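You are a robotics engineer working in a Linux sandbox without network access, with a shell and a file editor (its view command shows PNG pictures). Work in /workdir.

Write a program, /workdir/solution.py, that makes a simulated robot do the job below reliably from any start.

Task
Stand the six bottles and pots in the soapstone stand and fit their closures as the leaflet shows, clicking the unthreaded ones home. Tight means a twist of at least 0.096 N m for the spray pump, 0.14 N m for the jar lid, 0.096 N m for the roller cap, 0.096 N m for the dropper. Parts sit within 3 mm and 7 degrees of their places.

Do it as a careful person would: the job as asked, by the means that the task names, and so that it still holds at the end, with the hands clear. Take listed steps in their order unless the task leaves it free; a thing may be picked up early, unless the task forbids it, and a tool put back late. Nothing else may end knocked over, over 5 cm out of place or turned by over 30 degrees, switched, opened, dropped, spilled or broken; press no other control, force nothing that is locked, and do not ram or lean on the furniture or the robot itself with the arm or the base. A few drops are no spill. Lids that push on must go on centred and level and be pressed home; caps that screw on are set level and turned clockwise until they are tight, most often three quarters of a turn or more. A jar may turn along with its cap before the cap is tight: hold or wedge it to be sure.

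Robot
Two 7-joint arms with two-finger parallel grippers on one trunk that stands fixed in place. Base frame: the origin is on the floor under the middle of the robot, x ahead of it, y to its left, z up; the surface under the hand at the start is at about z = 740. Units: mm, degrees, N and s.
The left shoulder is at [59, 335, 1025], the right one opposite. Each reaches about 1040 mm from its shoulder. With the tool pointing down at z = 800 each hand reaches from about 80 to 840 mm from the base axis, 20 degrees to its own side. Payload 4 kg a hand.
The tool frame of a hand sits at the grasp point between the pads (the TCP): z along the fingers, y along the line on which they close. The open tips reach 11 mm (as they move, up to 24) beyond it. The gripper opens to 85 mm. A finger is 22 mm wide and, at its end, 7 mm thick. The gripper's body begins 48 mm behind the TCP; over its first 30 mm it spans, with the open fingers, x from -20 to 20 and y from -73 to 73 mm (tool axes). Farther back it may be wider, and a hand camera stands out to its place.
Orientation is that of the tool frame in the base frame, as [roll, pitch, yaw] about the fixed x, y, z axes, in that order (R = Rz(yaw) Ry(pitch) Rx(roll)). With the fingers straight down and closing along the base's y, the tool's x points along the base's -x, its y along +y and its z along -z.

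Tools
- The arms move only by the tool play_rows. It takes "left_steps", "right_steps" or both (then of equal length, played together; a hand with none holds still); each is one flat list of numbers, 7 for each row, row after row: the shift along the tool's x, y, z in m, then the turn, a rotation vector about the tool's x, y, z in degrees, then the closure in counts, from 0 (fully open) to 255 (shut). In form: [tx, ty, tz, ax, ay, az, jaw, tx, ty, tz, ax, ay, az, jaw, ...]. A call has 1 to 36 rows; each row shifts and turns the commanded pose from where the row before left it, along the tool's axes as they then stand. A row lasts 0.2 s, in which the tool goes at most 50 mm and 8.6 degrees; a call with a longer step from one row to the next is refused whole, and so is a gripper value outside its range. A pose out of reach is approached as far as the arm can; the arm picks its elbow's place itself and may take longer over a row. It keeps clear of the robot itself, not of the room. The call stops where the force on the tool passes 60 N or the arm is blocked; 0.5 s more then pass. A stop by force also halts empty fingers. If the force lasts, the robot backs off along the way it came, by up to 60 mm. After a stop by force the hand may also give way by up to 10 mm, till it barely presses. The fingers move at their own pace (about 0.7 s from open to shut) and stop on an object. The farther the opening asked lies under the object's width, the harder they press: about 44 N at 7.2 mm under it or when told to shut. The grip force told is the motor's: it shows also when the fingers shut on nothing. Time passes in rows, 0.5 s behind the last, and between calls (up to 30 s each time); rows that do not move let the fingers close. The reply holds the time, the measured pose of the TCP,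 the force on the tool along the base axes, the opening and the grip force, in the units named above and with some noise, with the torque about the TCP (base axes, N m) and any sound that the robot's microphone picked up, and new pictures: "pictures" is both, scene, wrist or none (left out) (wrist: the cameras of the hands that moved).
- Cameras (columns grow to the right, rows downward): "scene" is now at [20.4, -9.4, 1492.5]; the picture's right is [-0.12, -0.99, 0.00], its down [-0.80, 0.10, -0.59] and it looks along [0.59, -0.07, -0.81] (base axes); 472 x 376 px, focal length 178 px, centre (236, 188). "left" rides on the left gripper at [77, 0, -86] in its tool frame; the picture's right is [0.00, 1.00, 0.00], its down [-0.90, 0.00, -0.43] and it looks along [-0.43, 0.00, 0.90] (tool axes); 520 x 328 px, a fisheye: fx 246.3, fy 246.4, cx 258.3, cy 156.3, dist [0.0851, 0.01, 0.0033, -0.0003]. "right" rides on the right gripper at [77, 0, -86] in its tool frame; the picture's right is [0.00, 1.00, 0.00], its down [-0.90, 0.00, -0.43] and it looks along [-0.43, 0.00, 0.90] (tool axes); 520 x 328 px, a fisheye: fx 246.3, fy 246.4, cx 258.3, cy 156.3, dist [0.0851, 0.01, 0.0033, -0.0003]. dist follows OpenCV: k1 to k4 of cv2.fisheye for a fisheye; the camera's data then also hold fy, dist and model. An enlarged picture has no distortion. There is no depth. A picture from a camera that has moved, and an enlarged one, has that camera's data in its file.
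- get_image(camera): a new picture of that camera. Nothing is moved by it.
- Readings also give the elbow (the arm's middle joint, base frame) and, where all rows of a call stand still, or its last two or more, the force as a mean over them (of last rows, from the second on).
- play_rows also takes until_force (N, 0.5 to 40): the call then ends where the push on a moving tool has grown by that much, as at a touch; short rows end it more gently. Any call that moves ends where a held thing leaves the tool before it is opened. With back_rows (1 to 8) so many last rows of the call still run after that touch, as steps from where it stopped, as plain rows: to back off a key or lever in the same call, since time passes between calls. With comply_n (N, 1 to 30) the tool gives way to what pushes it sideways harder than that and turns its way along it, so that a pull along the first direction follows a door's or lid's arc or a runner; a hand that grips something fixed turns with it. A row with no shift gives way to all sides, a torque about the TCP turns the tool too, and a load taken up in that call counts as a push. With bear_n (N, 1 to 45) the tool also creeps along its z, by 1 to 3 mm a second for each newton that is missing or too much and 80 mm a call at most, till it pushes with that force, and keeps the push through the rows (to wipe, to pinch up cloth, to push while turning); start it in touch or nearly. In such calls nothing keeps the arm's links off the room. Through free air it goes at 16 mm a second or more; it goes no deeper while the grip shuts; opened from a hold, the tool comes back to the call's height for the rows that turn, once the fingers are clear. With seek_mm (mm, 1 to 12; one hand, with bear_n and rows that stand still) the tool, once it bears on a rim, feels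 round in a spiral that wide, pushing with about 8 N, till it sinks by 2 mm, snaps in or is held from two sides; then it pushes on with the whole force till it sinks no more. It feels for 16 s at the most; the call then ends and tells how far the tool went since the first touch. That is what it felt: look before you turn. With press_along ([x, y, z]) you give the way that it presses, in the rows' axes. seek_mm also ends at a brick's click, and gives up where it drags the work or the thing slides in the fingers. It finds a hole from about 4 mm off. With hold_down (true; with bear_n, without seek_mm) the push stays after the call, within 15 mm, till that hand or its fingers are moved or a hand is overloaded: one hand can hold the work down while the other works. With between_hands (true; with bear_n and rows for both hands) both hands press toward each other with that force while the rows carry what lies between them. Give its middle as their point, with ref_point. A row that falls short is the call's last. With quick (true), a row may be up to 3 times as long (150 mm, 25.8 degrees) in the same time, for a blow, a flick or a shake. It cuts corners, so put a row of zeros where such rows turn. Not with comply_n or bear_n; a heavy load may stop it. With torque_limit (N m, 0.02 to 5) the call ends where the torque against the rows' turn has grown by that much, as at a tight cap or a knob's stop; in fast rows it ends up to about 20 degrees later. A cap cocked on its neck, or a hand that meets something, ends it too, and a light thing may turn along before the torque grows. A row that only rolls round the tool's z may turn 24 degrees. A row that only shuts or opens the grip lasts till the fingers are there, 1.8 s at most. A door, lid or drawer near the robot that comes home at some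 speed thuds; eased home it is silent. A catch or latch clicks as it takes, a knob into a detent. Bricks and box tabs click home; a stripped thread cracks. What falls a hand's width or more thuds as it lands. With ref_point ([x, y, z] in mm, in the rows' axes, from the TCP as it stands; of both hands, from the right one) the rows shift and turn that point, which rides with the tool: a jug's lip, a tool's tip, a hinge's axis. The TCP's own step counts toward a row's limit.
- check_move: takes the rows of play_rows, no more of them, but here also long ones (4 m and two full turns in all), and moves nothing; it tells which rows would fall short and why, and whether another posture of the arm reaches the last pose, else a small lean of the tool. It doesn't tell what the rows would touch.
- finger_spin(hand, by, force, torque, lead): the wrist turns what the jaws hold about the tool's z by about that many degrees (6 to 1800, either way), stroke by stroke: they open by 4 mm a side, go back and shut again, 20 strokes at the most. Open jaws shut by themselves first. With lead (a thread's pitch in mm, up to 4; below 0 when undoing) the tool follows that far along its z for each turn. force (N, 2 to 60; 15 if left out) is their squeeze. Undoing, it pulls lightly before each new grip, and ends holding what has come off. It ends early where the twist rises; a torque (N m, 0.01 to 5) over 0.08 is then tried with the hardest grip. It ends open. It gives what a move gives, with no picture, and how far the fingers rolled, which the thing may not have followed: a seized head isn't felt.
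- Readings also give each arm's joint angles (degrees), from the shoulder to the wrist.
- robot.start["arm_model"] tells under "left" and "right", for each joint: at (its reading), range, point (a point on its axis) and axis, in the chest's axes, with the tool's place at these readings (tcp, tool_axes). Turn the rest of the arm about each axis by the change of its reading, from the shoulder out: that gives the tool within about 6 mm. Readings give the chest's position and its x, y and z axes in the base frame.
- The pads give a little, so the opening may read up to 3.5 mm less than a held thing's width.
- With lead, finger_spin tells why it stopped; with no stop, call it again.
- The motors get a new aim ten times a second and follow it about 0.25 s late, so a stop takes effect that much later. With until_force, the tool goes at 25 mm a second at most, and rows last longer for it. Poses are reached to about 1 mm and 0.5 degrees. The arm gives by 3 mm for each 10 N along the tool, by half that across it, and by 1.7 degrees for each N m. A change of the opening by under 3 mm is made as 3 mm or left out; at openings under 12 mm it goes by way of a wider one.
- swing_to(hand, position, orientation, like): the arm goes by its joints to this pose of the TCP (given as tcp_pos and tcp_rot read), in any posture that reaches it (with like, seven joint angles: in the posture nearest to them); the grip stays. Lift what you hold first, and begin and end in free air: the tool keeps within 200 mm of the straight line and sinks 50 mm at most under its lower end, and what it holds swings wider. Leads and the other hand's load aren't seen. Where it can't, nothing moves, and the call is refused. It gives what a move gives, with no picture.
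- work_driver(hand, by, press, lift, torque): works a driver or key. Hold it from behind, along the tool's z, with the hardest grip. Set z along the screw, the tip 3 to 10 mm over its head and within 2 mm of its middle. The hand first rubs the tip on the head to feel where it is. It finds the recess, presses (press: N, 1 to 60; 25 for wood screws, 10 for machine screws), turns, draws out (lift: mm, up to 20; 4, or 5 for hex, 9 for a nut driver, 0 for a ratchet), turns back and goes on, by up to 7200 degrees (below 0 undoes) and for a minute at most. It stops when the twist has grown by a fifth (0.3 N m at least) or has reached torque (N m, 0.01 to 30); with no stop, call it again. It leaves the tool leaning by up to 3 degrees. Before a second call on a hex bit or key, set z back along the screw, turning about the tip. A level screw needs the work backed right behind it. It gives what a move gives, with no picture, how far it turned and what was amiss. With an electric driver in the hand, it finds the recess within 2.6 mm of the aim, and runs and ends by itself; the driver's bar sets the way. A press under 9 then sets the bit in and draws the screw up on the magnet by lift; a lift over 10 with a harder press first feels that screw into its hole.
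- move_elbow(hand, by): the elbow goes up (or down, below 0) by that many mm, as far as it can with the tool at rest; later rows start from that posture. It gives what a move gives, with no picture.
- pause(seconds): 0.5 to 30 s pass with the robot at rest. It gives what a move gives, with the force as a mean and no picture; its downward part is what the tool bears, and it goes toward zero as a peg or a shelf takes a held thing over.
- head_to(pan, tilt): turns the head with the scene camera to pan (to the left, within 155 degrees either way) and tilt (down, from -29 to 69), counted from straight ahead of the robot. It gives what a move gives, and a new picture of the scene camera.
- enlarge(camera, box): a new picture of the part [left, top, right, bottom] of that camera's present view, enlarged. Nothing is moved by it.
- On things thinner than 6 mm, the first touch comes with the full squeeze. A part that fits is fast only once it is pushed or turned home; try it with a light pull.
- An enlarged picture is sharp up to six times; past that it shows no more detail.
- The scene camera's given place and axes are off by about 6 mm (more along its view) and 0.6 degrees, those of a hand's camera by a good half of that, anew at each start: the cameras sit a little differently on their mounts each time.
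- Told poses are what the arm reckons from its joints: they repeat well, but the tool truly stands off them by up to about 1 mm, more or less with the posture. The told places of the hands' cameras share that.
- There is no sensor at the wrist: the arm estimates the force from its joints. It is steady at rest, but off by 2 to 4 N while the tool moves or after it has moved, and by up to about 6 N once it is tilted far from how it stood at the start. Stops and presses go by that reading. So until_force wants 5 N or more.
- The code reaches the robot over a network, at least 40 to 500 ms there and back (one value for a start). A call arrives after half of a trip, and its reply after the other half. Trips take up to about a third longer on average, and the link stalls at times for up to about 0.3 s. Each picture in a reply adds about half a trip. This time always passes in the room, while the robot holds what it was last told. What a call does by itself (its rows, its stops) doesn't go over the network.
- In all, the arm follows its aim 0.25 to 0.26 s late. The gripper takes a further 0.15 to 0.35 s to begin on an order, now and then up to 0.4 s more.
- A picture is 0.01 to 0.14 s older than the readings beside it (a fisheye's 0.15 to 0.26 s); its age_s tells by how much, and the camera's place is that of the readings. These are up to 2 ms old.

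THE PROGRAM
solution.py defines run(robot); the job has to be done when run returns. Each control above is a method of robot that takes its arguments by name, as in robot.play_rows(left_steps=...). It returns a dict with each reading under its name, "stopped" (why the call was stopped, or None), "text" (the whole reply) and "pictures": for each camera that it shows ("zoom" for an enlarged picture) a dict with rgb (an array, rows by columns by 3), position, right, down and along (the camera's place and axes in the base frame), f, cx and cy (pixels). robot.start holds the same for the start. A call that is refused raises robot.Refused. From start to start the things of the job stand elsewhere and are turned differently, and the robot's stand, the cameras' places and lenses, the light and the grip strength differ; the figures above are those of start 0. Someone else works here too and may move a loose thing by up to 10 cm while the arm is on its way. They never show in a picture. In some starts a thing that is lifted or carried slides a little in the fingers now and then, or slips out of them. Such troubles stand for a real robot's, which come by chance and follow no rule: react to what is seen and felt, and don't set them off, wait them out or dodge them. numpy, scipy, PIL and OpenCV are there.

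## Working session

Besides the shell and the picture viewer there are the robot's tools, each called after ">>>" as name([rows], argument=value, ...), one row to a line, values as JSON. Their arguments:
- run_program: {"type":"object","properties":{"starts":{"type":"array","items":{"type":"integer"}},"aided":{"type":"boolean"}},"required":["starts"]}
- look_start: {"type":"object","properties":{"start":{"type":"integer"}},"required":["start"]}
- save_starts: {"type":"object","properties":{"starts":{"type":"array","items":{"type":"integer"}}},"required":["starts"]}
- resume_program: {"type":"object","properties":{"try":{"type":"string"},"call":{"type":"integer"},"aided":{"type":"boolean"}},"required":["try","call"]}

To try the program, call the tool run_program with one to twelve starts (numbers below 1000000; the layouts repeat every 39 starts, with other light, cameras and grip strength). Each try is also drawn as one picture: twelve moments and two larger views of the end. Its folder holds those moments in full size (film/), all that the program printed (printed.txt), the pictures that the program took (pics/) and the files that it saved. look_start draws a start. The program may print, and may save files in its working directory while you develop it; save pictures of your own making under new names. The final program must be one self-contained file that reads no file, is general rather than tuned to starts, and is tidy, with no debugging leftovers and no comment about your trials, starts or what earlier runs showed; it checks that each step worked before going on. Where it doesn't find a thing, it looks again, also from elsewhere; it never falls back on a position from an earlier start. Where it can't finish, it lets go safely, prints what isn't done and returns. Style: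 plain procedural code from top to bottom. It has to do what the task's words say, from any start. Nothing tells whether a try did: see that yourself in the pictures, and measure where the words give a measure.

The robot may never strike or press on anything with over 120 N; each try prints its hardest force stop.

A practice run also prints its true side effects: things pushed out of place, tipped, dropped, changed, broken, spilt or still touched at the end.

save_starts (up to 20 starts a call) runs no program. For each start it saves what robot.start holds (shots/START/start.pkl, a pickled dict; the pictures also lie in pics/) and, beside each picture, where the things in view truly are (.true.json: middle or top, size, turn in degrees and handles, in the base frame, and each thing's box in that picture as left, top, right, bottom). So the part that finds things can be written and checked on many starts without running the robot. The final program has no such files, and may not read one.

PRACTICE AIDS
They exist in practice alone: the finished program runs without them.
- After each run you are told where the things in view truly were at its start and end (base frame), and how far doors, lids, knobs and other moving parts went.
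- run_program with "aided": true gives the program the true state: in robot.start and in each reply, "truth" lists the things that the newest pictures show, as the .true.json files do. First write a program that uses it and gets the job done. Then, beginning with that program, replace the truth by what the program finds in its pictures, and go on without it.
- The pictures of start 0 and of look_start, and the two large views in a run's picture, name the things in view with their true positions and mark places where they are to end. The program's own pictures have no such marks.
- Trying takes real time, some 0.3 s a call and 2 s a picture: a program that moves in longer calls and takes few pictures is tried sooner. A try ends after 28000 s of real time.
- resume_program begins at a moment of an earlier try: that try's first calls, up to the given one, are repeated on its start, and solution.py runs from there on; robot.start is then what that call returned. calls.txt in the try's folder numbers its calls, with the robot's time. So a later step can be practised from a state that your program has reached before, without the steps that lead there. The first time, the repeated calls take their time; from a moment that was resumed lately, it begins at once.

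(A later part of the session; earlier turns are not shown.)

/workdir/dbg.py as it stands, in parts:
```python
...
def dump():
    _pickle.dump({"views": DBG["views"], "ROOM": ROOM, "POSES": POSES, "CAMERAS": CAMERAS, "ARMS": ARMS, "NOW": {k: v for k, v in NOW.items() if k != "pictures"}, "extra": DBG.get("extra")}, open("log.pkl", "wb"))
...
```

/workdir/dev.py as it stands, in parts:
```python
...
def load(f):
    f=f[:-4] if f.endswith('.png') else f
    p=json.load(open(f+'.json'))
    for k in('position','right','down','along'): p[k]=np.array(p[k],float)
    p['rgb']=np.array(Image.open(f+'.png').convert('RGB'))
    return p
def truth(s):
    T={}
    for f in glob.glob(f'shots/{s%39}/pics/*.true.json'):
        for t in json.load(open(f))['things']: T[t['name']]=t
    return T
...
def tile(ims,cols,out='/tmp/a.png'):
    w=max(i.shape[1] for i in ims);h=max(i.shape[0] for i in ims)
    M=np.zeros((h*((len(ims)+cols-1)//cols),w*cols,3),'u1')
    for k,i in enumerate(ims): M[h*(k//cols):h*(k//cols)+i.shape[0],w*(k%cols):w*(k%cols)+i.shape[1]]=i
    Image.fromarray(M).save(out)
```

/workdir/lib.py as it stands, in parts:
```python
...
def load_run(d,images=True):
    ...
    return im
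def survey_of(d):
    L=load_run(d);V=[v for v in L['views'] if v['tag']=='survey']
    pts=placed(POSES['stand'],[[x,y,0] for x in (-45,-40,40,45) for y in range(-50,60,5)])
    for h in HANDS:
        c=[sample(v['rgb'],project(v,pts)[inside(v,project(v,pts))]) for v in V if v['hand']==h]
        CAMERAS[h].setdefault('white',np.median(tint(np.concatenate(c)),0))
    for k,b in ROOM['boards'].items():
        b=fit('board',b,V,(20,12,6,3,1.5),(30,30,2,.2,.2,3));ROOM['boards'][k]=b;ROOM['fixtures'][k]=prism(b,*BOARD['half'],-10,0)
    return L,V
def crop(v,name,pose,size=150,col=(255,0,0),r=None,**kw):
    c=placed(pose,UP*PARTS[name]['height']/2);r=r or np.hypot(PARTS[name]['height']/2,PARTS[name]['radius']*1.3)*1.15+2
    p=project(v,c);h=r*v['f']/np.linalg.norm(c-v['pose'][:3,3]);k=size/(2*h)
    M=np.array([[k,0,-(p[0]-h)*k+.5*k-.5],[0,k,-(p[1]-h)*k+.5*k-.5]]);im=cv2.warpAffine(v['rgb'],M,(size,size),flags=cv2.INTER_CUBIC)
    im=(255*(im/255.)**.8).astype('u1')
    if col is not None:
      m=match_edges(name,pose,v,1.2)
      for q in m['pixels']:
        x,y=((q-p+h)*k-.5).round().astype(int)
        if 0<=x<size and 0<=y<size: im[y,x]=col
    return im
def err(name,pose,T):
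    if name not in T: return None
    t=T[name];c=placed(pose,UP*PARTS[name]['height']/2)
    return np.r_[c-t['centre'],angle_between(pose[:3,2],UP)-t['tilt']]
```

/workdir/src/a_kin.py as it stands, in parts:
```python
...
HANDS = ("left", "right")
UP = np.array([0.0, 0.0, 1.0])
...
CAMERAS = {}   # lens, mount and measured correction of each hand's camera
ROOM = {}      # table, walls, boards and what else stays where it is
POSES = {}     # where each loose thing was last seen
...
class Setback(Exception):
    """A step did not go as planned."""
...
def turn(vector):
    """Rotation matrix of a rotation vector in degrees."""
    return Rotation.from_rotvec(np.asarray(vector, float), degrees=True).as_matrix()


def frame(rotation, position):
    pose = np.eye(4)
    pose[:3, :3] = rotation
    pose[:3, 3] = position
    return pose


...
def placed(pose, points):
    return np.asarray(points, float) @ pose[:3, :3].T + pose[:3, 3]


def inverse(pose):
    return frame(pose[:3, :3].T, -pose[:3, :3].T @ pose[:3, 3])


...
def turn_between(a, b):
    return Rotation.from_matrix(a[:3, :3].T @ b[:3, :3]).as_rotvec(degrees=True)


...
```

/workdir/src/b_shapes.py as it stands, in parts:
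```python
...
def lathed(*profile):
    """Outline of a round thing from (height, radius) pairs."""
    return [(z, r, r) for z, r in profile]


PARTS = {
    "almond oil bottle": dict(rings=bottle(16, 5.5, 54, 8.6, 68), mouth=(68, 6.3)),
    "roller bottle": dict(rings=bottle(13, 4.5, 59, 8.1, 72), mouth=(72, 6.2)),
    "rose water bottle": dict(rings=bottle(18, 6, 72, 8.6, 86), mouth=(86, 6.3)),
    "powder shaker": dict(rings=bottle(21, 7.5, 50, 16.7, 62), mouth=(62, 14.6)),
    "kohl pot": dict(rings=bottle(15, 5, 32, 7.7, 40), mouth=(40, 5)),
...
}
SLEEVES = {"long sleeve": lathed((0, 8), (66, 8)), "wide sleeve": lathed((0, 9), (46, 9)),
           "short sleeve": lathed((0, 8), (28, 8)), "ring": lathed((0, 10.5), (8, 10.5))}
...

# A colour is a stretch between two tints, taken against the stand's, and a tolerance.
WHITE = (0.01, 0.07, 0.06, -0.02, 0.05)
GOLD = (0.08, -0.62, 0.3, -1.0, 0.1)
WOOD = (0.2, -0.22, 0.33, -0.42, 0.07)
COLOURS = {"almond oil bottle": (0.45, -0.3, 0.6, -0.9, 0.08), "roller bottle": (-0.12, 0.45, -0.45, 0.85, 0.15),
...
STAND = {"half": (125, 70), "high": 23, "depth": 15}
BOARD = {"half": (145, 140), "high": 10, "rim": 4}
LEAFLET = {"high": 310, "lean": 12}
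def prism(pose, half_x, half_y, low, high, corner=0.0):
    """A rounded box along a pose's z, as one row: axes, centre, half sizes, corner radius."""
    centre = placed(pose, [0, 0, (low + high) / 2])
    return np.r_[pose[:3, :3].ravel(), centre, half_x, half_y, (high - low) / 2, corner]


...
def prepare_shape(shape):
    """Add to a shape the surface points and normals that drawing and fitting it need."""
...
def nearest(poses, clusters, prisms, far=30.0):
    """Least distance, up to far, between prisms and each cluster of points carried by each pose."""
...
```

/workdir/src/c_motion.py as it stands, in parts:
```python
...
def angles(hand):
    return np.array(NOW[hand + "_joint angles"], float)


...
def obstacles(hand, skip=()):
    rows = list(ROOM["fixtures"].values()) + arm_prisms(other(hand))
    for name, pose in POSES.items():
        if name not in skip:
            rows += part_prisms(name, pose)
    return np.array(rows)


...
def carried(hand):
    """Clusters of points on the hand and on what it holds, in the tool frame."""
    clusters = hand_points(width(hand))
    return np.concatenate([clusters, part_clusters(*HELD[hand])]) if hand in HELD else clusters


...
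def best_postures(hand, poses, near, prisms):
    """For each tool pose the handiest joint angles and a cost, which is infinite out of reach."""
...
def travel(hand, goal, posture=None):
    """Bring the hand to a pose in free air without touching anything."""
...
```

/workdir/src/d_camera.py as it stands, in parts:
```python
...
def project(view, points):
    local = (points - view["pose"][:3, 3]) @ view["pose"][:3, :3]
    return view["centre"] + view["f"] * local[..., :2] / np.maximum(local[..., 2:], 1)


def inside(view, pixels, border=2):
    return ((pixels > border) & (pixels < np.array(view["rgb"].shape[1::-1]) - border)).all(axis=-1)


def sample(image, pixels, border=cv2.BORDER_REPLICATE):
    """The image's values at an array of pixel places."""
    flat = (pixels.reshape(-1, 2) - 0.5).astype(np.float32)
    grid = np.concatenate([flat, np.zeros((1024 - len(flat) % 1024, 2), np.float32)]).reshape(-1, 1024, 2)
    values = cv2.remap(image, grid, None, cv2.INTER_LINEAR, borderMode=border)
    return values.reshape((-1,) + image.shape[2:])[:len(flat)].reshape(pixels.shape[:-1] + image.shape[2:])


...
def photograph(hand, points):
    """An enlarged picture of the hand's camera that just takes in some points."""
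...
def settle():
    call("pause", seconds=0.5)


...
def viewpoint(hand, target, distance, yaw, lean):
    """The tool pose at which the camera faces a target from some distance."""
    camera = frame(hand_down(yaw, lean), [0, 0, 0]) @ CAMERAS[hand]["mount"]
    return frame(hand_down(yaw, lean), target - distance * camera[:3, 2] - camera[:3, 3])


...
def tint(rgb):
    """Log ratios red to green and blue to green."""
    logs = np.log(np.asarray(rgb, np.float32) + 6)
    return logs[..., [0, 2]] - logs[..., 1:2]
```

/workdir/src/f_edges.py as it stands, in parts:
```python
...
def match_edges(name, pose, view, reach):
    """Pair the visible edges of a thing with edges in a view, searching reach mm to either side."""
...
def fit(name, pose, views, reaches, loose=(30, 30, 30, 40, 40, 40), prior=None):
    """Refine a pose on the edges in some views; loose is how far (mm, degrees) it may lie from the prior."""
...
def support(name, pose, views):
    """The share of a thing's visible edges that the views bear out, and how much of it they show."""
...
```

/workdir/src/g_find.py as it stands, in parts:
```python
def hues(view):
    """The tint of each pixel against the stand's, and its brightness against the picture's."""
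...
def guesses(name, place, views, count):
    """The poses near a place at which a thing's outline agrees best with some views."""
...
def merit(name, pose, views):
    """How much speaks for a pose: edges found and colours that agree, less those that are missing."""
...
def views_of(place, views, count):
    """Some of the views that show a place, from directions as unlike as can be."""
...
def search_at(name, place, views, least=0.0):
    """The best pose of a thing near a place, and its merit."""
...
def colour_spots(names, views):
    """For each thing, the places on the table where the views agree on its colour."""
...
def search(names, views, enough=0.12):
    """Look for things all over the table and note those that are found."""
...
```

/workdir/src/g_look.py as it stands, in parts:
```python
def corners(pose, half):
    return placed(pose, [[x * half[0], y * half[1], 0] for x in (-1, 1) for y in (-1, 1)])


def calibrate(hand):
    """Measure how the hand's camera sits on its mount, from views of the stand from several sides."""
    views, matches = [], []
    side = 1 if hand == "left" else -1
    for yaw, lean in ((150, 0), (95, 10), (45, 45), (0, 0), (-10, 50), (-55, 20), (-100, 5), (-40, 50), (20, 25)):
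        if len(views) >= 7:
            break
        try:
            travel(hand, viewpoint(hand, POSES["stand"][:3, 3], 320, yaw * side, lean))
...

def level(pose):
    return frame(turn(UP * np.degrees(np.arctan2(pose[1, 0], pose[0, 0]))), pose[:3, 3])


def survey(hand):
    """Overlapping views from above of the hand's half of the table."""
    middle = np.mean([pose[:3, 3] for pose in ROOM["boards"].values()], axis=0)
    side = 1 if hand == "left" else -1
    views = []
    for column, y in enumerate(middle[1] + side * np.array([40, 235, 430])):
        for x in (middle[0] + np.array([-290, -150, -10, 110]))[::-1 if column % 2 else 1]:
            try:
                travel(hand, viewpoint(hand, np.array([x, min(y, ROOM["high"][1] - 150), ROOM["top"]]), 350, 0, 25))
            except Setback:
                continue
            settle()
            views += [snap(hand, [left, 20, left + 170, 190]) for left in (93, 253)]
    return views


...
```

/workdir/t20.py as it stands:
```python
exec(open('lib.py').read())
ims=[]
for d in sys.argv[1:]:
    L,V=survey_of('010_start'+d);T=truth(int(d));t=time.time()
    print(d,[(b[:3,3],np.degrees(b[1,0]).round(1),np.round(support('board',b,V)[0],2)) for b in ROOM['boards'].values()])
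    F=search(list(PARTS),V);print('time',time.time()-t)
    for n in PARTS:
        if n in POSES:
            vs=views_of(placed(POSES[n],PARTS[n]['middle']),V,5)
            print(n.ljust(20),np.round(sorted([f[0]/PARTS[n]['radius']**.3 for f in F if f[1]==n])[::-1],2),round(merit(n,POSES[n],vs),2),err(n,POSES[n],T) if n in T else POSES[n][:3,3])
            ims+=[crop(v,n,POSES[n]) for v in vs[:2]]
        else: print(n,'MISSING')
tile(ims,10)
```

```bash
cd /workdir; python3 - <<'EOF'
import re
s=open('src/g_look.py').read()
a=s.index('def calibrate(hand):');b=s.index('def level(pose):')
new='''def stand_views(hand):
    """Views of the stand from sides and distances as unlike as the hand can reach."""
    centre = POSES["stand"][:3, 3]
    poses = np.array([viewpoint(hand, centre + turn(UP * yaw) @ [0, aside, 0], distance, yaw, lean)
                      for yaw in range(0, 360, 30) for lean in (-10, 20, 50)
                      for distance, aside in ((260, 0), (340, 80), (340, -80))])
    prisms = obstacles(hand)
    joints, cost = best_postures(hand, poses, angles(hand), prisms)
    usable = np.nonzero((cost < 3) & (nearest(poses, carried(hand), prisms, 60).min(axis=1) > 50))[0]
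    traits = np.c_[poses[:, :3, 0], 1.5 * poses[:, :3, 2], (poses[:, :3, 3] - centre) / 200]
    chosen = list(usable[np.argsort(cost[usable])[:1]])
    while 0 < len(chosen) < min(7, len(usable)):
        novelty = np.linalg.norm(traits[usable, None] - traits[chosen], axis=2).min(axis=1)
        chosen.append(usable[np.argmax(novelty / (3 + cost[usable]))])
    views = []
    for k in sorted(chosen, key=lambda k: joints[k, 6] + joints[k, 4]):
        try:
            travel(hand, poses[k], joints[k])
        except Setback:
            continue
        settle()
        views.append(photograph(hand, corners(POSES["stand"], np.add(STAND["half"], 12))))
    return views


def calibrate(hand, views):
    """Measure how the hand's camera sits on its mount, and how it shows the stand's colour."""
    sightings, shades = [], []
    for view in views:
        if match_edges("stand", POSES["stand"], view, 2)["seen"] < 0.7:
            continue
        tries = [POSES["stand"] @ frame(turn(UP * spin), [0, 0, 0]) for spin in ((0,) if sightings else (0, 180))]
        tries = [fit("stand", pose, [view], (14, 10, 6, 3), (15, 15, 4, 0.5, 0.5, 8)) for pose in tries]
        pose = max(tries, key=lambda guess: support("stand", guess, [view])[0])
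        pose = fit("stand", pose, [view], (3, 2, 1.5, 1), (10, 10, 10, 2, 2, 2))
        if support("stand", pose, [view])[0] > 0.6:
            POSES["stand"] = level(pose)
            sightings.append((view["told"], inverse(view["pose"]) @ pose))
            pixels = project(view, placed(pose, [[x, y, 0] for x in (-42, -38, 38, 42) for y in range(-50, 60, 5)]))
            shades.append(sample(view["rgb"], pixels[inside(view, pixels)]))
    if len(sightings) < 4:
        raise Setback(f"the {hand} camera does not see the stand well")

    def misfit(values):
        fix, stand = frame(turn(values[3:6]), values[:3]), POSES["stand"] @ frame(turn(UP * values[9]), values[6:9])
        errors = [values[:6] / [2.5, 2.5, 5, 0.35, 0.35, 0.35]]
        for told, seen in sightings:
            pose = told @ fix @ seen
            errors += [(pose[:3, 3] - stand[:3, 3]) / 0.4, turn_between(stand, pose) / [0.15, 0.15, 0.07]]
        return np.concatenate(errors)

    values = optimize.least_squares(misfit, np.zeros(10), loss="soft_l1", f_scale=1.5).x
    CAMERAS[hand].update(fix=frame(turn(values[3:6]), values[:3]), white=np.median(tint(np.concatenate(shades)), axis=0))
    POSES["stand"] = POSES["stand"] @ frame(turn(UP * values[9]), values[6:9])
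    for view in views:
        view["pose"] = view["told"] @ CAMERAS[hand]["fix"]


'''
s=s[:a]+new+s[b:]
s=s.replace('''            try:
                travel(hand, viewpoint(hand, np.array([x, min(y, ROOM["high"][1] - 150), ROOM["top"]]), 350, 0, 25))
''','''            target = np.array([x, min(y, ROOM["high"][1] - 150), ROOM["top"]])
            try:
                travel(hand, viewpoint(hand, target, 350, 0, np.interp(x, [330, 450], [8, 25])))
''')
open('src/g_look.py','w').write(s)
s=open('lib.py').read()
a=s.index('def survey_of');b=s.index('def crop')
s=s[:a]+'''def survey_of(d):
    L=load_run(d);V=[v for v in L['views'] if v['tag']=='survey']
    for h in HANDS:
        W=[v for v in L['views'] if v['hand']==h and v['tag'] in('cal','survey')]
        for v in W: v['pose']=v['told']@CAMERAS[h]['fix']
        calibrate(h,W)
    for k,b in ROOM['boards'].items():
        b=fit('board',b,V,(20,12,6,3,1.5),(30,30,2,.2,.2,3));ROOM['boards'][k]=b;ROOM['fixtures'][k]=prism(b,*BOARD['half'],-10,0)
    return L,V
'''+s[b:]
open('lib.py','w').write(s)
EOF
cat > t23.py <<'EOF'
exec(open('lib.py').read())
for d in sys.argv[1:]:
  L,V=survey_of('010_start'+d)
  for bi,b in ROOM['boards'].items():
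    out=[]
    for k,s in enumerate(([1,0,0],[0,1,0],[-1,0,0],[0,-1,0])):
      o=[]
      for i,v in enumerate(V):
        m=match_edges('board',b,v,8)
        ok=(m['outward']@s>.5)&(m['strength']>10)
        if ok.sum()>4: o.append(np.median(m['offsets'][ok]/m['scale']))
      out.append(np.round(o,1))
    print(d,bi,b[:3,3],np.degrees(b[1,0]).round(1),*out)
EOF
python3 t23.py 0 3 9; cat t17.py; cat dev.py
```

```text
0 0 [ 617.62 -412.48  749.42] -0.0 [ 1.4  0.9 -0.1 -0.5 -0.  -0.2  0.  -0.   0.2  0.4] [-0.7 -0.4 -0.5  0.   0.6  0.3  0.4  0.  -0.1  0.1 -0.8 -0.5  0.2 -0. ] [-0.5] [-0.  -0.   0.   0.1  0.1 -0.1 -0.1 -0.2 -0.2]
0 1 [618.21 187.57 750.03] 0.0 [ 0.7  1.   0.1 -0.2  0.6  0.4 -0.6 -0.4 -0.3 -0.2] [ 0.2 -0.  -0.2  0.1  0.5  0.4  0.4] [] [ 0.1 -0.  -0.  -0.5 -0.1 -0.1  0.2  0.3  0.  -0.2  0.6  0.7  0.5]
3 0 [ 618.28 -412.33  750.21] -0.0 [-1.9 -2.5  2.1  1.6 -0.1  0.1  0.1  0.3 -0.4 -0.4] [-2.3 -2.4 -1.2 -0.8  0.9  0.2 -0.4 -0.5 -0.2 -0.1  0.3  0.2 -0.1 -0.4] [] [ 0.4  0.  -0.1 -0.5 -0.2 -0.1 -0.1 -0.1  0.2  0.3]
3 1 [617.82 187.01 750.66] 0.0 [ 0.7  0.5  0.3 -0.4  0.3 -0.3 -0.8 -1.1  1.4  1.4] [ 0.7 -0.1  0.  -0.  -0.2 -0.2  0.1  0.1  0.1  0.3] [] [ 1.1  0.8 -0.  -0.1 -0.7  0.   0.2  0.4 -1.4 -0.4  0.2]
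9 0 [668.55 238.02 750.37] 0.0 [-0.5 -0.9 -0.1  0.  -0.2  0.1  0.2  0.2  1.2  0.7] [-0.3 -0.   0.1  0.6  0.   0.1  0.2  0.2  0.  -0.  -0.3 -0.2] [] [-0.3  0.1  0.4  0.1  0.3  0.  -0.3 -0.4  0.1 -0.1  0.1  0.4  0.8 -0.1  0.   0.1]
9 1 [ 658.44 -362.03  750.54] -0.1 [] [ 0.8  0.4  0.4  0.3 -0.6  0.  -0.2 -0.1 -0.1  0.  -0.  -0.2  0.9 -0.3  0.4  0.4] [-1.1 -1.   0.  -0.  -0.1 -0.   0.2  0.6 -0.6  0.1] [ 0.  -0.1  0.2 -0.2  0.5 -0.2  0. ]
exec(open('lib.py').read())
ims=[]
for d in sys.argv[1:]:
  L=load_run('010_start'+d)
  V=[v for v in L['views'] if v['tag']=='survey']
  X,Y=np.meshgrid(np.arange(960,330,-1.5),np.arange(520,-720,-1.5),indexing='ij');P=np.dstack([X,Y,np.full(X.shape,750.)])
  im=np.zeros(X.shape+(3,),'u1');best=np.full(X.shape,1e9)
  for v in V:
    px=project(v,P);dd=np.linalg.norm(P-v['pose'][:3,3],axis=2);ok=inside(v,px)&(dd<best)
    im[ok]=sample(v['rgb'],px[ok]);best[ok]=dd[ok]
  ims.append(im)
tile(ims,2)
import numpy as np, json, cv2, glob, pickle
from PIL import Image
def load(f):
    f=f[:-4] if f.endswith('.png') else f
    p=json.load(open(f+'.json'))
    for k in('position','right','down','along'): p[k]=np.array(p[k],float)
    p['rgb']=np.array(Image.open(f+'.png').convert('RGB'))
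    return p
def truth(s):
    T={}
    for f in glob.glob(f'shots/{s%39}/pics/*.true.json'):
        for t in json.load(open(f))['things']: T[t['name']]=t
    return T
def ray(p,u,v):
    x,y=(u-p['cx'])/p['f'],(v-p['cy'])/p['f']
    if 'dist' in p:
        x,y=cv2.fisheye.undistortPoints(np.array([[[x,y]]]),np.eye(3),np.array(p['dist']))[0,0]
    return x*p['right']+y*p['down']+p['along']
def onz(p,u,v,z):
    d=ray(p,u,v); return p['position']+d*(z-p['position'][2])/d[2]
def proj(p,P):
    P=np.asarray(P,float)-p['position']; z=P@p['along']
    return np.stack([p['cx']+p['f']*(P@p['right'])/z,p['cy']+p['f']*(P@p['down'])/z],-1)
def ortho(p,origin,ex,ey,xr,yr,s=4,grid=10,lab=2,col=(255,255,0),gam=1.0):
    X,Y=np.meshgrid(np.arange(xr[0],xr[1],1/s),np.arange(yr[0],yr[1],1/s))
    uv=proj(p,np.array(origin)+X[...,None]*ex+Y[...,None]*ey)-0.5
    o=cv2.remap(p['rgb'],uv[...,0].astype('f'),uv[...,1].astype('f'),cv2.INTER_CUBIC)
    o=(255*(o/255.)**gam).astype('u1')
    if grid:
      for x in range(-300,300,grid):
        if xr[0]<=x<xr[1]:
            o[::6,int((x-xr[0])*s)]=col
            if x%(grid*lab)==0: cv2.putText(o,str(x),(int((x-xr[0])*s)+1,10),0,0.35,col)
        if yr[0]<=x<yr[1]:
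            o[int((x-yr[0])*s),::6]=col
            if x%(grid*lab)==0: cv2.putText(o,str(x),(0,int((x-yr[0])*s)-1),0,0.35,col)
    return o
def tile(ims,cols,out='/tmp/a.png'):
    w=max(i.shape[1] for i in ims);h=max(i.shape[0] for i in ims)
    M=np.zeros((h*((len(ims)+cols-1)//cols),w*cols,3),'u1')
    for k,i in enumerate(ims): M[h*(k//cols):h*(k//cols)+i.shape[0],w*(k%cols):w*(k%cols)+i.shape[1]]=i
    Image.fromarray(M).save(out)
```

```bash
cd /workdir; cat > t24.py <<'EOF'
exec(open('lib.py').read())
L,V=survey_of('010_start9')
ims=[]
for k,b in ROOM['boards'].items():
  X,Y=np.meshgrid(np.arange(180,-180,-.6),np.arange(170,-170,-.6),indexing='ij');P=placed(b,np.dstack([X,Y,0*X]))
  im=np.zeros(X.shape+(3,),'u1');best=np.full(X.shape,1e9)
  for v in V:
    px=project(v,P);dd=np.linalg.norm(P-v['pose'][:3,3],axis=2);ok=inside(v,px)&(dd<best)
    im[ok]=sample(v['rgb'],px[ok]);best[ok]=dd[ok]
  for x in range(-170,171,10):
    im[int((180-x)/.6),280:290 if x%50 else 300]=(255,255,0)
    if abs(x)<170: im[295:305 if x%50 else 315,int((170-x)/.6)]=(255,255,0)
  ims.append(im)
tile(ims,2)
EOF
python3 t24.py
```

```text
(no output)
```

View /tmp/a.png

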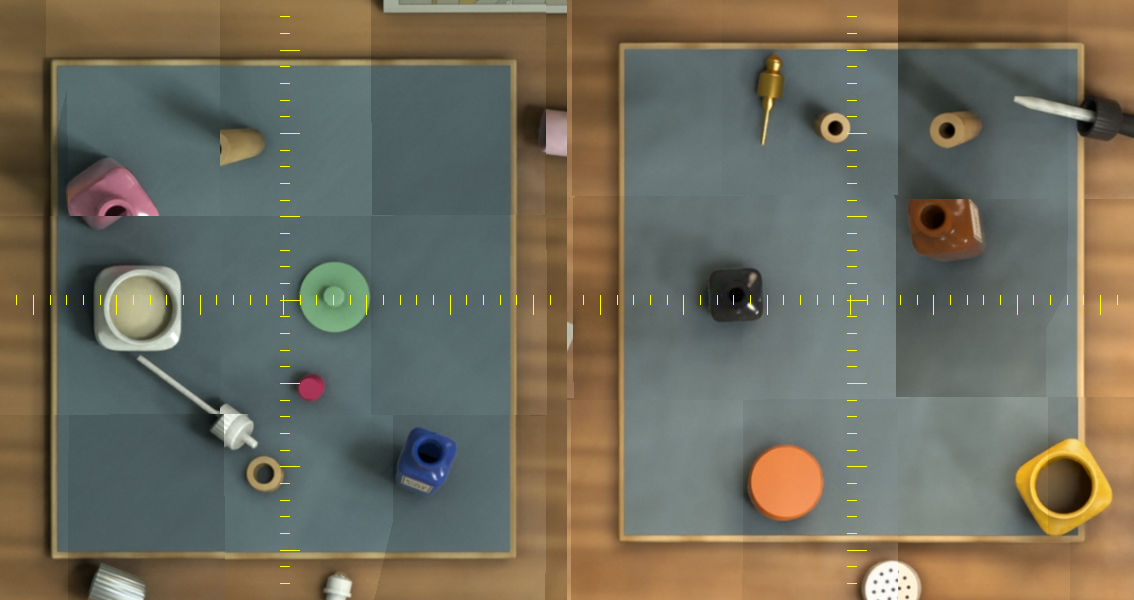

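```bash
cd /workdir; sed -i 's/BOARD = {"half": (145, 140)/BOARD = {"half": (150, 140)/' src/b_shapes.py; python3 t23.py 9 | cut -c1-200; python3 t20.py 9 3
```

```text
9 0 [663.48 238.02 750.37] 0.0 [-0.5 -0.8 -0.1  0.1 -0.2  0.1  0.3  0.3  1.2  0.7] [-0.3 -0.   0.1  0.6  0.   0.1  0.2  0.1  0.1 -0.  -0.3 -0.3] [ 0.6  0.6  0.1 -0.1  0.4  0.  -0.1 -0.5 -0.6 -0.8] [-0
9 1 [ 663.45 -362.03  750.58] -0.1 [ 0.5  0.7 -0.   0.1 -0.1 -0.2 -0.  -0.1  0.1  0.1] [ 0.8  0.5  0.6  0.6 -0.6  0.  -0.2  0.  -0.1  0.  -0.  -0.3  0.8 -0.4  0.3  0.3] [-1.1 -0.9  0.   0.  -0.1  0.  
9 [(array([663.48, 238.02, 750.37]), np.float64(0.0), np.float64(0.84)), (array([ 663.45, -362.03,  750.58]), np.float64(-0.1), np.float64(0.84))]
time 20.038909673690796
almond oil bottle    [0.2] 0.2 [ 0.82 -0.59 -0.49  0.95]
roller bottle        [0.41] 0.41 [0.43 0.25 0.53 0.35]
rose water bottle    [0.41 0.12] 0.41 [ 0.21 -0.06  0.61  0.34]
powder shaker        [0.55] 0.55 [ 0.3  -0.02  1.29  0.09]
kohl pot             [0.16] 0.16 [0.41 0.16 0.57 1.31]
cream jar            [0.5] 0.51 [ 0.37 -0.07  0.36  1.32]
spray pump           [0.6] 0.6 [ 0.45 -0.2   2.36  0.53]
spray nozzle         [0.43] 0.43 [ 0.5  -0.36  0.32  4.61]
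spray cap            [0.56] 0.57 [ 0.25 -0.33  0.82 -0.77]
roller ball insert   [0.47] 0.47 [ 0.16 -0.48  0.58 -0.21]
roller cap           [0.26] 0.26 [ 0.58 -0.8   0.88 -1.74]
dropper              [0.43] 0.43 [-0.22 -0.4   1.49  0.61]
inner disc           [0.59] 0.59 [ 0.46 -0.    1.59  0.65]
jar lid              [0.4] 0.4 [0.66 0.21 0.54 2.13]
kohl stick           [0.3] 0.3 [ 752.48 -308.86  759.23]
sifter               [0.52 0.13] 0.52 [ 0.25  0.03  2.82 19.71]
shaker cap           [0.56] 0.56 [ 547.59 -321.26  750.28]
long sleeve MISSING
wide sleeve MISSING
short sleeve MISSING
ring MISSING
3 [(array([ 613.3 , -412.31,  750.17]), np.float64(-0.0), np.float64(0.67)), (array([612.9 , 187.02, 750.68]), np.float64(-0.0), np.float64(0.63))]
time 18.23989748954773
almond oil bottle    [0.39] 0.39 [ 0.74 -0.33 -0.89 -1.61]
roller bottle        [0.37] 0.37 [-0.16 -0.74  1.19  0.29]
rose water bottle    [0.41 0.12] 0.41 [-0.41 -1.14  0.23  0.54]
powder shaker        [0.56] 0.56 [ 0.28 -0.28  0.71  0.23]
kohl pot MISSING
cream jar            [0.44] 0.44 [ 0.83 -0.86 -0.21 -0.44]
spray pump           [0.59] 0.59 [-0.37 -1.96  4.36  2.81]
spray nozzle         [0.3] 0.3 [-0.95 -0.7   1.6   3.34]
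spray cap            [0.33] 0.33 [-0.76 -1.18  1.59  0.82]
roller ball insert   [0.32] 0.32 [-0.39 -1.2   0.74 -2.52]
roller cap MISSING
dropper              [0.34] 0.34 [-0.2  -0.57  1.2  -0.06]
inner disc           [0.41] 0.41 [-0.35 -1.37  1.95  1.5 ]
jar lid MISSING
kohl stick           [0.25] 0.25 [ 788.26 -341.8   759.58]
sifter               [0.58] 0.58 [ 0.48 -0.45  0.88 -0.25]
shaker cap           [0.44] 0.44 [ 481.26 -375.28  750.19]
long sleeve MISSING
wide sleeve MISSING
short sleeve MISSING
ring MISSING
```

View /tmp/a.png

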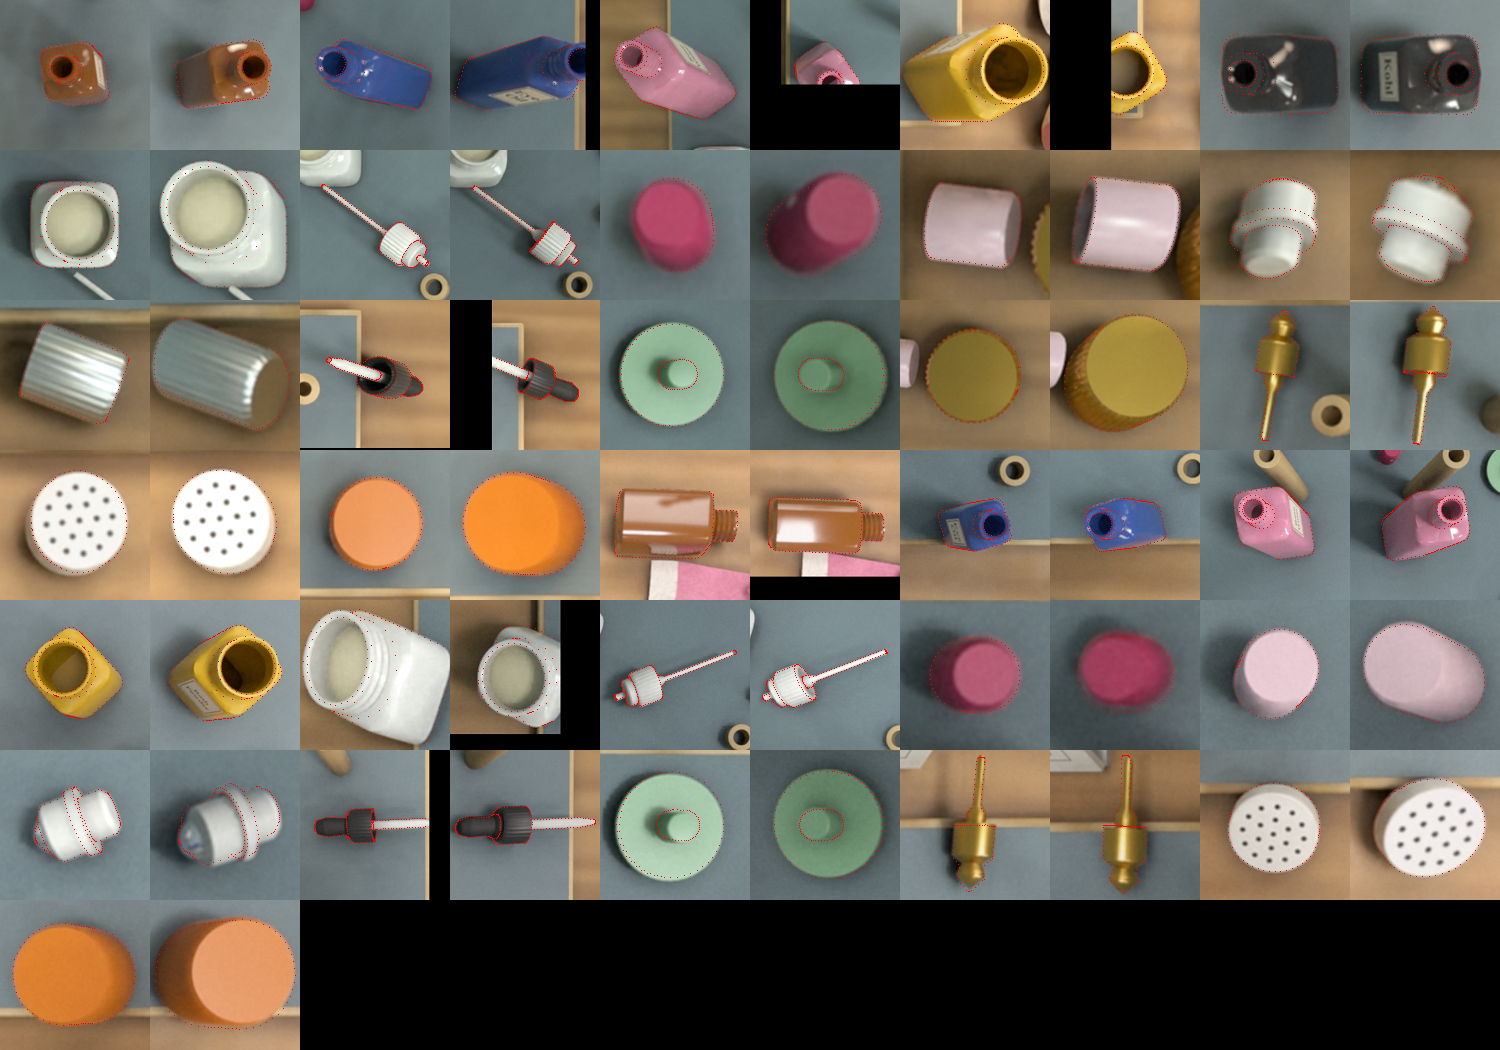

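```bash
cd /workdir; cat > t25.py <<'EOF'
exec(open('lib.py').read())
L,V=survey_of('010_start9')
B=ROOM['boards'];ims=[]
for n,p in (('long sleeve',placed(B[0],[93,22,0])),('ring',placed(B[0],[-104,12,0])),('short sleeve',placed(B[1],[103,10,0])),('wide sleeve',placed(B[1],[103,-65,0]))):
    vs=views_of(p,V,6);best=[]
    for h in np.arange(6,80,4):
      for r in (7.5,9,10.5):
        PARTS[n]=dict(rings=lathed((0,r),(h,r)),mouth=(h,r-4));prepare_shape(PARTS[n])
        P=fit(n,frame(np.eye(3),p),vs,(6,4,2,1.2),(8,8,.3,.1,.1,.1));best.append((support(n,P,vs)[0],h,r,P))
    s,h,r,P=max(best,key=lambda b:b[0]);best=[]
    for h in h+np.arange(-3,3.1,1):
      for r2 in r+np.arange(-1,1.1,.5):
       for m in (3,4,5,6,7):
        PARTS[n]=dict(rings=lathed((0,r2),(h,r2)),mouth=(h,m));prepare_shape(PARTS[n])
        Q=fit(n,P,vs,(2,1.2),(8,8,.3,.1,.1,.1));best.append((support(n,Q,vs)[0],h,r2,m,Q))
    s,h,r,m,P=max(best,key=lambda b:b[0]);print(n,s,h,r,m,P[:3,3])
    PARTS[n]=dict(rings=lathed((0,r),(h,r)),mouth=(h,m));prepare_shape(PARTS[n])
    ims+=[crop(v,n,P,size=200) for v in (vs*2)[:5]]
    print([sample(hues(v),project(v,placed(P,[[(r+m)/2,0,h]])))[0] for v in vs])
tile(ims,5)
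EOF
python3 t25.py
```

```text
long sleeve 0.7898344372665901 77.0 8.5 5 [763.57 258.2  750.54]
[array([ 0.15, -0.27,  0.32], dtype=float32), array([ 0.15, -0.26,  0.35], dtype=float32), array([ 0.16, -0.27,  0.2 ], dtype=float32), array([ 0.13, -0.23,  0.35], dtype=float32)]
ring 0.7257777559438359 11.0 9.5 6 [563.35 248.13 750.22]
[array([ 0.18, -0.26,  0.35], dtype=float32), array([ 0.17, -0.22,  0.39], dtype=float32), array([ 0.18, -0.25,  0.22], dtype=float32), array([ 0.17, -0.22,  0.13], dtype=float32)]
short sleeve 0.8925782054667176 31.0 8.0 4 [ 763.56 -347.3   750.95]
[array([ 0.16, -0.22,  0.3 ], dtype=float32), array([ 0.17, -0.24,  0.51], dtype=float32), array([ 0.16, -0.21,  0.35], dtype=float32), array([ 0.18, -0.29,  0.16], dtype=float32), array([ 0.16, -0.21,  0.28], dtype=float32), array([ 0.16, -0.22,  0.35], dtype=float32)]
wide sleeve 0.8967264478618447 61.0 8.5 4 [ 763.39 -432.32  751.41]
[array([ 0.21, -0.32,  0.13], dtype=float32), array([ 0.18, -0.24,  0.37], dtype=float32), array([ 0.19, -0.26,  0.5 ], dtype=float32), array([ 0.18, -0.24,  0.32], dtype=float32)]
```

View /tmp/a.png

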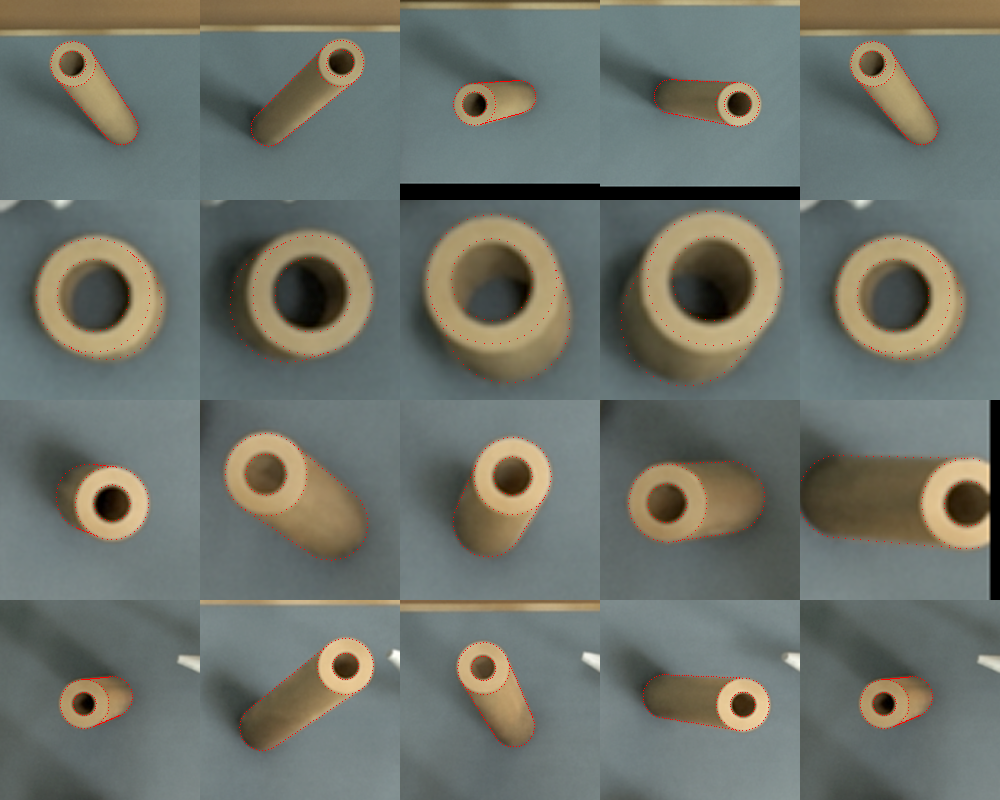

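```bash
cd /workdir; python3 - <<'EOF'
s=open('src/b_shapes.py').read()
a=s.index('SLEEVES = ');b=s.index('\n# A colour')
s=s[:a]+'''SLEEVES = {"long sleeve": (78, 8.8, 4.7), "middle sleeve": (62, 8.6, 4), "short sleeve": (32, 8, 4),
           "ring": (13, 10.2, 6.2)}
PARTS.update({name: dict(rings=lathed((0, radius), (high, radius)), mouth=(high, bore))
              for name, (high, radius, bore) in SLEEVES.items()})
'''+s[b:]
s=s.replace("WOOD = (0.2, -0.22, 0.33, -0.42, 0.07)","WOOD = (0.12, -0.2, 0.22, -0.36, 0.06)")
open('src/b_shapes.py','w').write(s)
EOF
cat > t20.py <<'EOF'
exec(open('lib.py').read())
for d in sys.argv[1:]:
    L,V=survey_of(d if '_' in d else '010_start'+d);s=int(d.split('start')[-1]);T=truth(s);t=time.time()
    F=search(list(PARTS),V);out=[f'== {d} t{time.time()-t:.0f}'];ms=[]
    for n in PARTS:
        if n in POSES:
            vs=views_of(placed(POSES[n],PARTS[n]['middle']),V,5);m=merit(n,POSES[n],vs);e=err(n,POSES[n],T);ms.append(m)
            alt=sorted([f[0]/PARTS[n]['radius']**.3 for f in F if f[1]==n])[::-1]
            if m<.2 or (len(alt)>1 and alt[1]>.6*m) or (e is not None and (abs(e[:2]).max()>3 or abs(e[3])>7)): out.append(f'  {n} {m:.2f} {np.round(alt,2)} {e if e is not None else POSES[n][:3,3]}')
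        else: out.append(f'  {n} MISSING {T.get(n,{}).get("centre")}')
    print('\n'.join(out),flush=True)
    pickle.dump((dict(POSES),F),open(f'/tmp/found{s}.pkl','wb'))
EOF
export OMP_NUM_THREADS=1 OPENBLAS_NUM_THREADS=1; (python3 t20.py 0 3 6 9 10 14 > /tmp/o1 &  python3 t20.py 18 19 21 27 30 33 > /tmp/o2; wait); cat /tmp/o1 /tmp/o2
```

```text
== 0 t22
  roller bottle 0.14 [0.14] [18.75 -5.91 28.24 73.86]
  rose water bottle 0.16 [0.16] [-3.91  2.62  8.54 -0.16]
  cream jar MISSING [586.0, 332.0, 766.0]
  roller ball insert 0.37 [0.37 0.16] [ -0.66   0.29   2.5  -75.53]
  middle sleeve MISSING None
  short sleeve MISSING None
  ring MISSING None
== 3 t20
  kohl pot MISSING [599.0, -336.0, 770.0]
  roller cap MISSING [547.0, 101.0, 762.0]
  jar lid MISSING [613.0, 100.0, 762.0]
  long sleeve MISSING None
  middle sleeve MISSING None
  short sleeve MISSING None
  ring MISSING None
== 6 t22
  rose water bottle MISSING [864.0, 270.0, 758.0]
  kohl pot 0.15 [0.15] [ 1.02 -0.25 -0.73  1.38]
  roller ball insert 0.33 [0.33] [ -0.46  -0.05   3.13 -75.83]
  roller cap 0.25 [0.25 0.17] [-0.74 -0.27  0.83  1.38]
  long sleeve MISSING None
  middle sleeve MISSING None
  short sleeve MISSING None
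  ring MISSING None
== 9 t20
  kohl pot 0.16 [0.16] [0.41 0.16 0.57 1.31]
  sifter 0.52 [0.52 0.13] [ 0.25  0.03  2.82 19.71]
  long sleeve MISSING None
  middle sleeve MISSING None
  short sleeve MISSING None
  ring MISSING None
== 10 t20
  roller bottle MISSING [463.0, 216.0, 753.0]
  kohl pot 0.18 [0.18] [ 1.48  0.97 -1.81  3.25]
  roller cap 0.20 [0.2] [ 0.85  0.39  0.66 -2.11]
  long sleeve MISSING None
  middle sleeve MISSING None
  ring MISSING None
== 14 t20
  spray pump MISSING [717.0, 205.0, 800.0]
  roller ball insert 0.28 [0.28] [ -0.66  -0.61   2.13 -66.87]
  roller cap MISSING [441.0, 99.0, 752.0]
  sifter MISSING [491.0, -417.0, 757.0]
  long sleeve MISSING None
  middle sleeve MISSING None
  short sleeve MISSING None
  ring MISSING None
== 18 t24
  almond oil bottle 0.20 [0.2] [ 1.13  0.45 -0.18  0.23]
  roller bottle MISSING [475.0, 105.0, 753.0]
  rose water bottle 0.23 [0.23] [  3.54 -12.99   0.88   0.2 ]
  kohl pot 0.12 [0.14] [ 1.53  0.49 -0.75  0.55]
  roller ball insert 0.22 [0.22] [  0.9    0.61   1.85 -63.91]
  roller cap MISSING [580.0, 127.0, 762.0]
  sifter MISSING [483.0, -478.0, 747.0]
  long sleeve MISSING None
  short sleeve MISSING None
  ring MISSING None
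== 19 t23
  kohl pot 0.20 [0.2] [-0.46  0.64 -1.04  0.22]
  roller cap 0.22 [0.22] [ -2.4    2.32   2.01 -12.24]
  sifter 0.46 [0.46] [-0.56  0.43  1.55 20.77]
  shaker cap MISSING None
  middle sleeve MISSING None
  short sleeve MISSING None
  ring MISSING None
== 21 t23
  kohl pot 0.15 [0.15] [ 1.12  0.97 -2.63  3.21]
  spray pump MISSING [729.0, 292.0, 762.0]
  roller ball insert MISSING [474.0, 316.0, 748.0]
  roller cap 0.16 [0.14] [ -2.11   4.66  10.27 -37.15]
  sifter MISSING [464.0, -408.0, 747.0]
  long sleeve MISSING None
  middle sleeve MISSING None
  short sleeve MISSING None
  ring MISSING None
== 27 t23
  almond oil bottle 0.16 [0.13] [ 1.84  0.92 -2.7   2.12]
  roller cap MISSING [488.0, 188.0, 752.0]
  long sleeve MISSING None
  middle sleeve MISSING None
  short sleeve MISSING None
  ring MISSING None
== 30 t20
  powder shaker 0.16 [0.16] [13.38 -2.68 -2.54  0.18]
  kohl pot 0.19 [0.19] [-0.2  -0.27 -0.57  0.37]
  roller cap MISSING [556.0, 196.0, 762.0]
  long sleeve MISSING None
  middle sleeve MISSING None
  short sleeve MISSING None
  ring MISSING None
== 33 t24
  roller bottle MISSING [475.0, 302.0, 753.0]
  roller ball insert 0.16 [0.24] [ 0.5   1.32  1.02 26.4 ]
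  roller cap MISSING [465.0, 256.0, 752.0]
  sifter 0.45 [0.47] [ 2.12  0.83  0.83 37.67]
  middle sleeve MISSING None
  short sleeve MISSING None
  ring MISSING None
```

```bash
cd /workdir; cat > t26.py <<'EOF'
exec(open('lib.py').read())
SL={'long sleeve':(1,100,20),'ring':(1,-100,10),'short sleeve':(-1,100,15),'middle sleeve':(-1,100,-70)}
def truths(s):
    T=truth(s)
    B={int(np.sign(b[1,3])):b for b in ROOM['boards'].values()}
    for n,(k,x,y) in SL.items(): T[n]=dict(centre=placed(B[k],[x,y,SLEEVES[n][0]/2]),tilt=0)
    return T
if __name__=='__main__':
 for d in sys.argv[1:]:
    L,V=survey_of('010_start'+d);s=int(d);T=truths(s);P,F=pickle.load(open(f'/tmp/found{s}.pkl','rb'))
    S=colour_spots(list(PARTS),V)
    for n in PARTS:
        if n not in T: continue
        c=np.array(T[n]['centre'])
        e=err(n,P[n],T) if n in P else None
        if e is None or abs(e[:2]).max()>3 or abs(e[3])>7:
            dd=np.linalg.norm(S[n]-c[:2],axis=1) if len(S[n]) else np.array([999])
            vs=views_of(c,V,5);g=guesses(n,c,vs[:4],5);m,p=search_at(n,c,V)
            print(d,n[:14].ljust(14),'rank',dd.argmin(),'d',dd.min().round(),len(vs),'g',np.round([x[0] for x in g[:3]],2),'m',round(m,2),err(n,p,T).round() if p is not None else None)
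EOF
export OMP_NUM_THREADS=1 OPENBLAS_NUM_THREADS=1; (python3 t26.py 0 3 6 9 10 14 > /tmp/o1 &  python3 t26.py 18 19 21 27 30 33 > /tmp/o2; wait); cat /tmp/o1 /tmp/o2 | grep -v 'sleeve\| ring'; cat /tmp/o1 | grep 'sleeve\| ring' | head -14
```

```text
0 roller bottle  rank 0 d 22.0 0 g [nan nan nan] m -1.0 None
0 rose water bot rank 0 d 21.0 4 g [1.02 0.85 0.83] m 0.26 [ 0. -0.  1.  1.]
0 cream jar      rank 0 d 2.0 4 g [0.98 0.97 0.95] m 0.1 [  2.  -2.  -0. 109.]
0 roller ball in rank 2 d 1.0 2 g [1.2  1.18 1.18] m 0.37 [ -1.   0.   2. -76.]
3 kohl pot       rank 1 d 4.0 5 g [0.9  0.77 0.71] m 0.09 [ 1.  0. -1.  4.]
3 roller cap     rank 12 d 4.0 4 g [0.77 0.76 0.64] m 0.02 [-1. -1.  1.  1.]
3 jar lid        rank 0 d 2.0 5 g [1.21 0.99 0.72] m 0.16 [ 0. -1.  1.  4.]
6 rose water bot rank 1 d 9.0 4 g [0.88 0.85 0.77] m 0.3 [-1. -1.  3.  1.]
6 roller ball in rank 2 d 2.0 5 g [1.26 1.22 1.19] m 0.32 [ -1.   0.   3. -73.]
9 sifter         rank 1 d 1.0 4 g [1.59 1.55 1.53] m 0.52 [ 0.  0.  3. 20.]
10 roller bottle  rank 1 d 25.0 3 g [1.34 1.09 1.03] m 0.55 [ 1.  0. -1. -1.]
14 spray pump     rank 26 d 22.0 4 g [0.72 0.71 0.68] m 0.32 [3. 0. 1. 6.]
14 roller ball in rank 3 d 2.0 2 g [1.21 1.19 1.18] m 0.28 [ -1.  -1.   2. -67.]
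14 roller cap     rank 0 d 2.0 5 g [0.92 0.88 0.87] m 0.11 [0. 0. 0. 0.]
14 sifter         rank 8 d 2.0 3 g [1.26 1.13 1.1 ] m 0.36 [-0. -1. -1.  4.]
18 roller bottle  rank 1 d 24.0 5 g [1.04 0.98 0.88] m 0.5 [ 2.  1.  1. -0.]
18 rose water bot rank 0 d 22.0 4 g [0.9  0.8  0.77] m 0.49 [ 1.  2.  1. -1.]
18 roller ball in rank 2 d 0.0 3 g [1.11 1.09 1.09] m 0.22 [  1.   1.   2. -64.]
18 roller cap     rank 10 d 4.0 5 g [0.79 0.73 0.71] m 0.15 [ 2.  2.  2. -0.]
18 sifter         rank 13 d 2.0 4 g [1.31 1.25 1.2 ] m 0.42 [1. 0. 1. 7.]
19 roller cap     rank 5 d 2.0 2 g [0.95 0.93 0.84] m 0.22 [ -2.   2.   2. -12.]
19 sifter         rank 0 d 2.0 3 g [1.5  1.45 1.4 ] m 0.47 [-2.  1.  2. 27.]
21 spray pump     rank 11 d 25.0 4 g [0.59 0.58 0.57] m 0.02 [-2. 12.  2.  0.]
21 roller ball in rank 10 d 2.0 2 g [1.2  1.15 1.13] m 0.23 [  2.   0.   2. -48.]
21 roller cap     rank 1 d 1.0 3 g [0.89 0.83 0.81] m 0.13 [ -2.   5.  10. -37.]
21 sifter         rank 11 d 1.0 2 g [1.47 1.33 1.31] m 0.51 [ 1. -1. -3.  4.]
27 roller cap     rank 11 d 6.0 5 g [0.96 0.95 0.84] m 0.07 [-1.  3.  4. -0.]
30 powder shaker  rank 2 d 15.0 2 g [1.28 1.02 0.96] m 0.51 [ 0. -1. -2. -1.]
30 roller cap     rank 17 d 3.0 5 g [0.85 0.77 0.75] m 0.1 [-1.  0.  1.  0.]
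33 roller bottle  rank 0 d 17.0 2 g [1.2  1.14 1.04] m 0.35 [-1.  1. -0. -1.]
33 roller ball in rank 1 d 3.0 4 g [1.19 1.14 1.12] m 0.22 [  1.   1.   2. -81.]
33 roller cap     rank 13 d 8.0 2 g [1.   0.97 0.93] m 0.29 [-3.  3.  7.  3.]
33 sifter         rank 5 d 0.0 3 g [1.45 1.44 1.4 ] m 0.47 [ 2.  1.  1. 38.]
0 middle sleeve  rank 0 d 690.0 4 g [1.35] m 0.73 [0. 0. 0. 0.]
0 short sleeve   rank 0 d 605.0 5 g [1.33] m 0.68 [ 0. -0. -1.  0.]
0 ring           rank 0 d 199.0 2 g [1.2] m 0.38 [-0.  0. -4.  0.]
3 long sleeve    rank 0 d 999 4 g [1.18] m 0.3 [-0. -0.  0.  0.]
3 middle sleeve  rank 0 d 999 4 g [1.31] m 0.66 [ 0. -0.  0.  0.]
3 short sleeve   rank 0 d 999 5 g [1.23] m 0.47 [-0. -0. -0.  0.]
3 ring           rank 0 d 999 3 g [1.14] m 0.3 [-0. -0. -4.  0.]
6 long sleeve    rank 0 d 999 4 g [1.29] m 0.56 [ 0.  0. -0.  0.]
6 middle sleeve  rank 0 d 999 4 g [1.35] m 0.76 [ 0. -0.  0.  0.]
6 short sleeve   rank 0 d 999 5 g [1.33] m 0.73 [ 0. -0. -1.  0.]
6 ring           rank 0 d 999 4 g [1.12] m 0.4 [ 0.  0. -4.  0.]
9 long sleeve    rank 0 d 999 4 g [1.36] m 0.58 [ 0.  0. -0.  0.]
9 middle sleeve  rank 0 d 999 4 g [1.34] m 0.72 [ 0. -0. -0.  0.]
9 short sleeve   rank 0 d 999 5 g [1.33] m 0.7 [ 0. -0. -1.  0.]/workdir/src/g_find.py:118: RuntimeWarning: invalid value encountered in scalar divide
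  poses.append((best[k] / 44 / len(views), frame(rotations[k], centres[k] + shifts[scores[k].argmax()]
```

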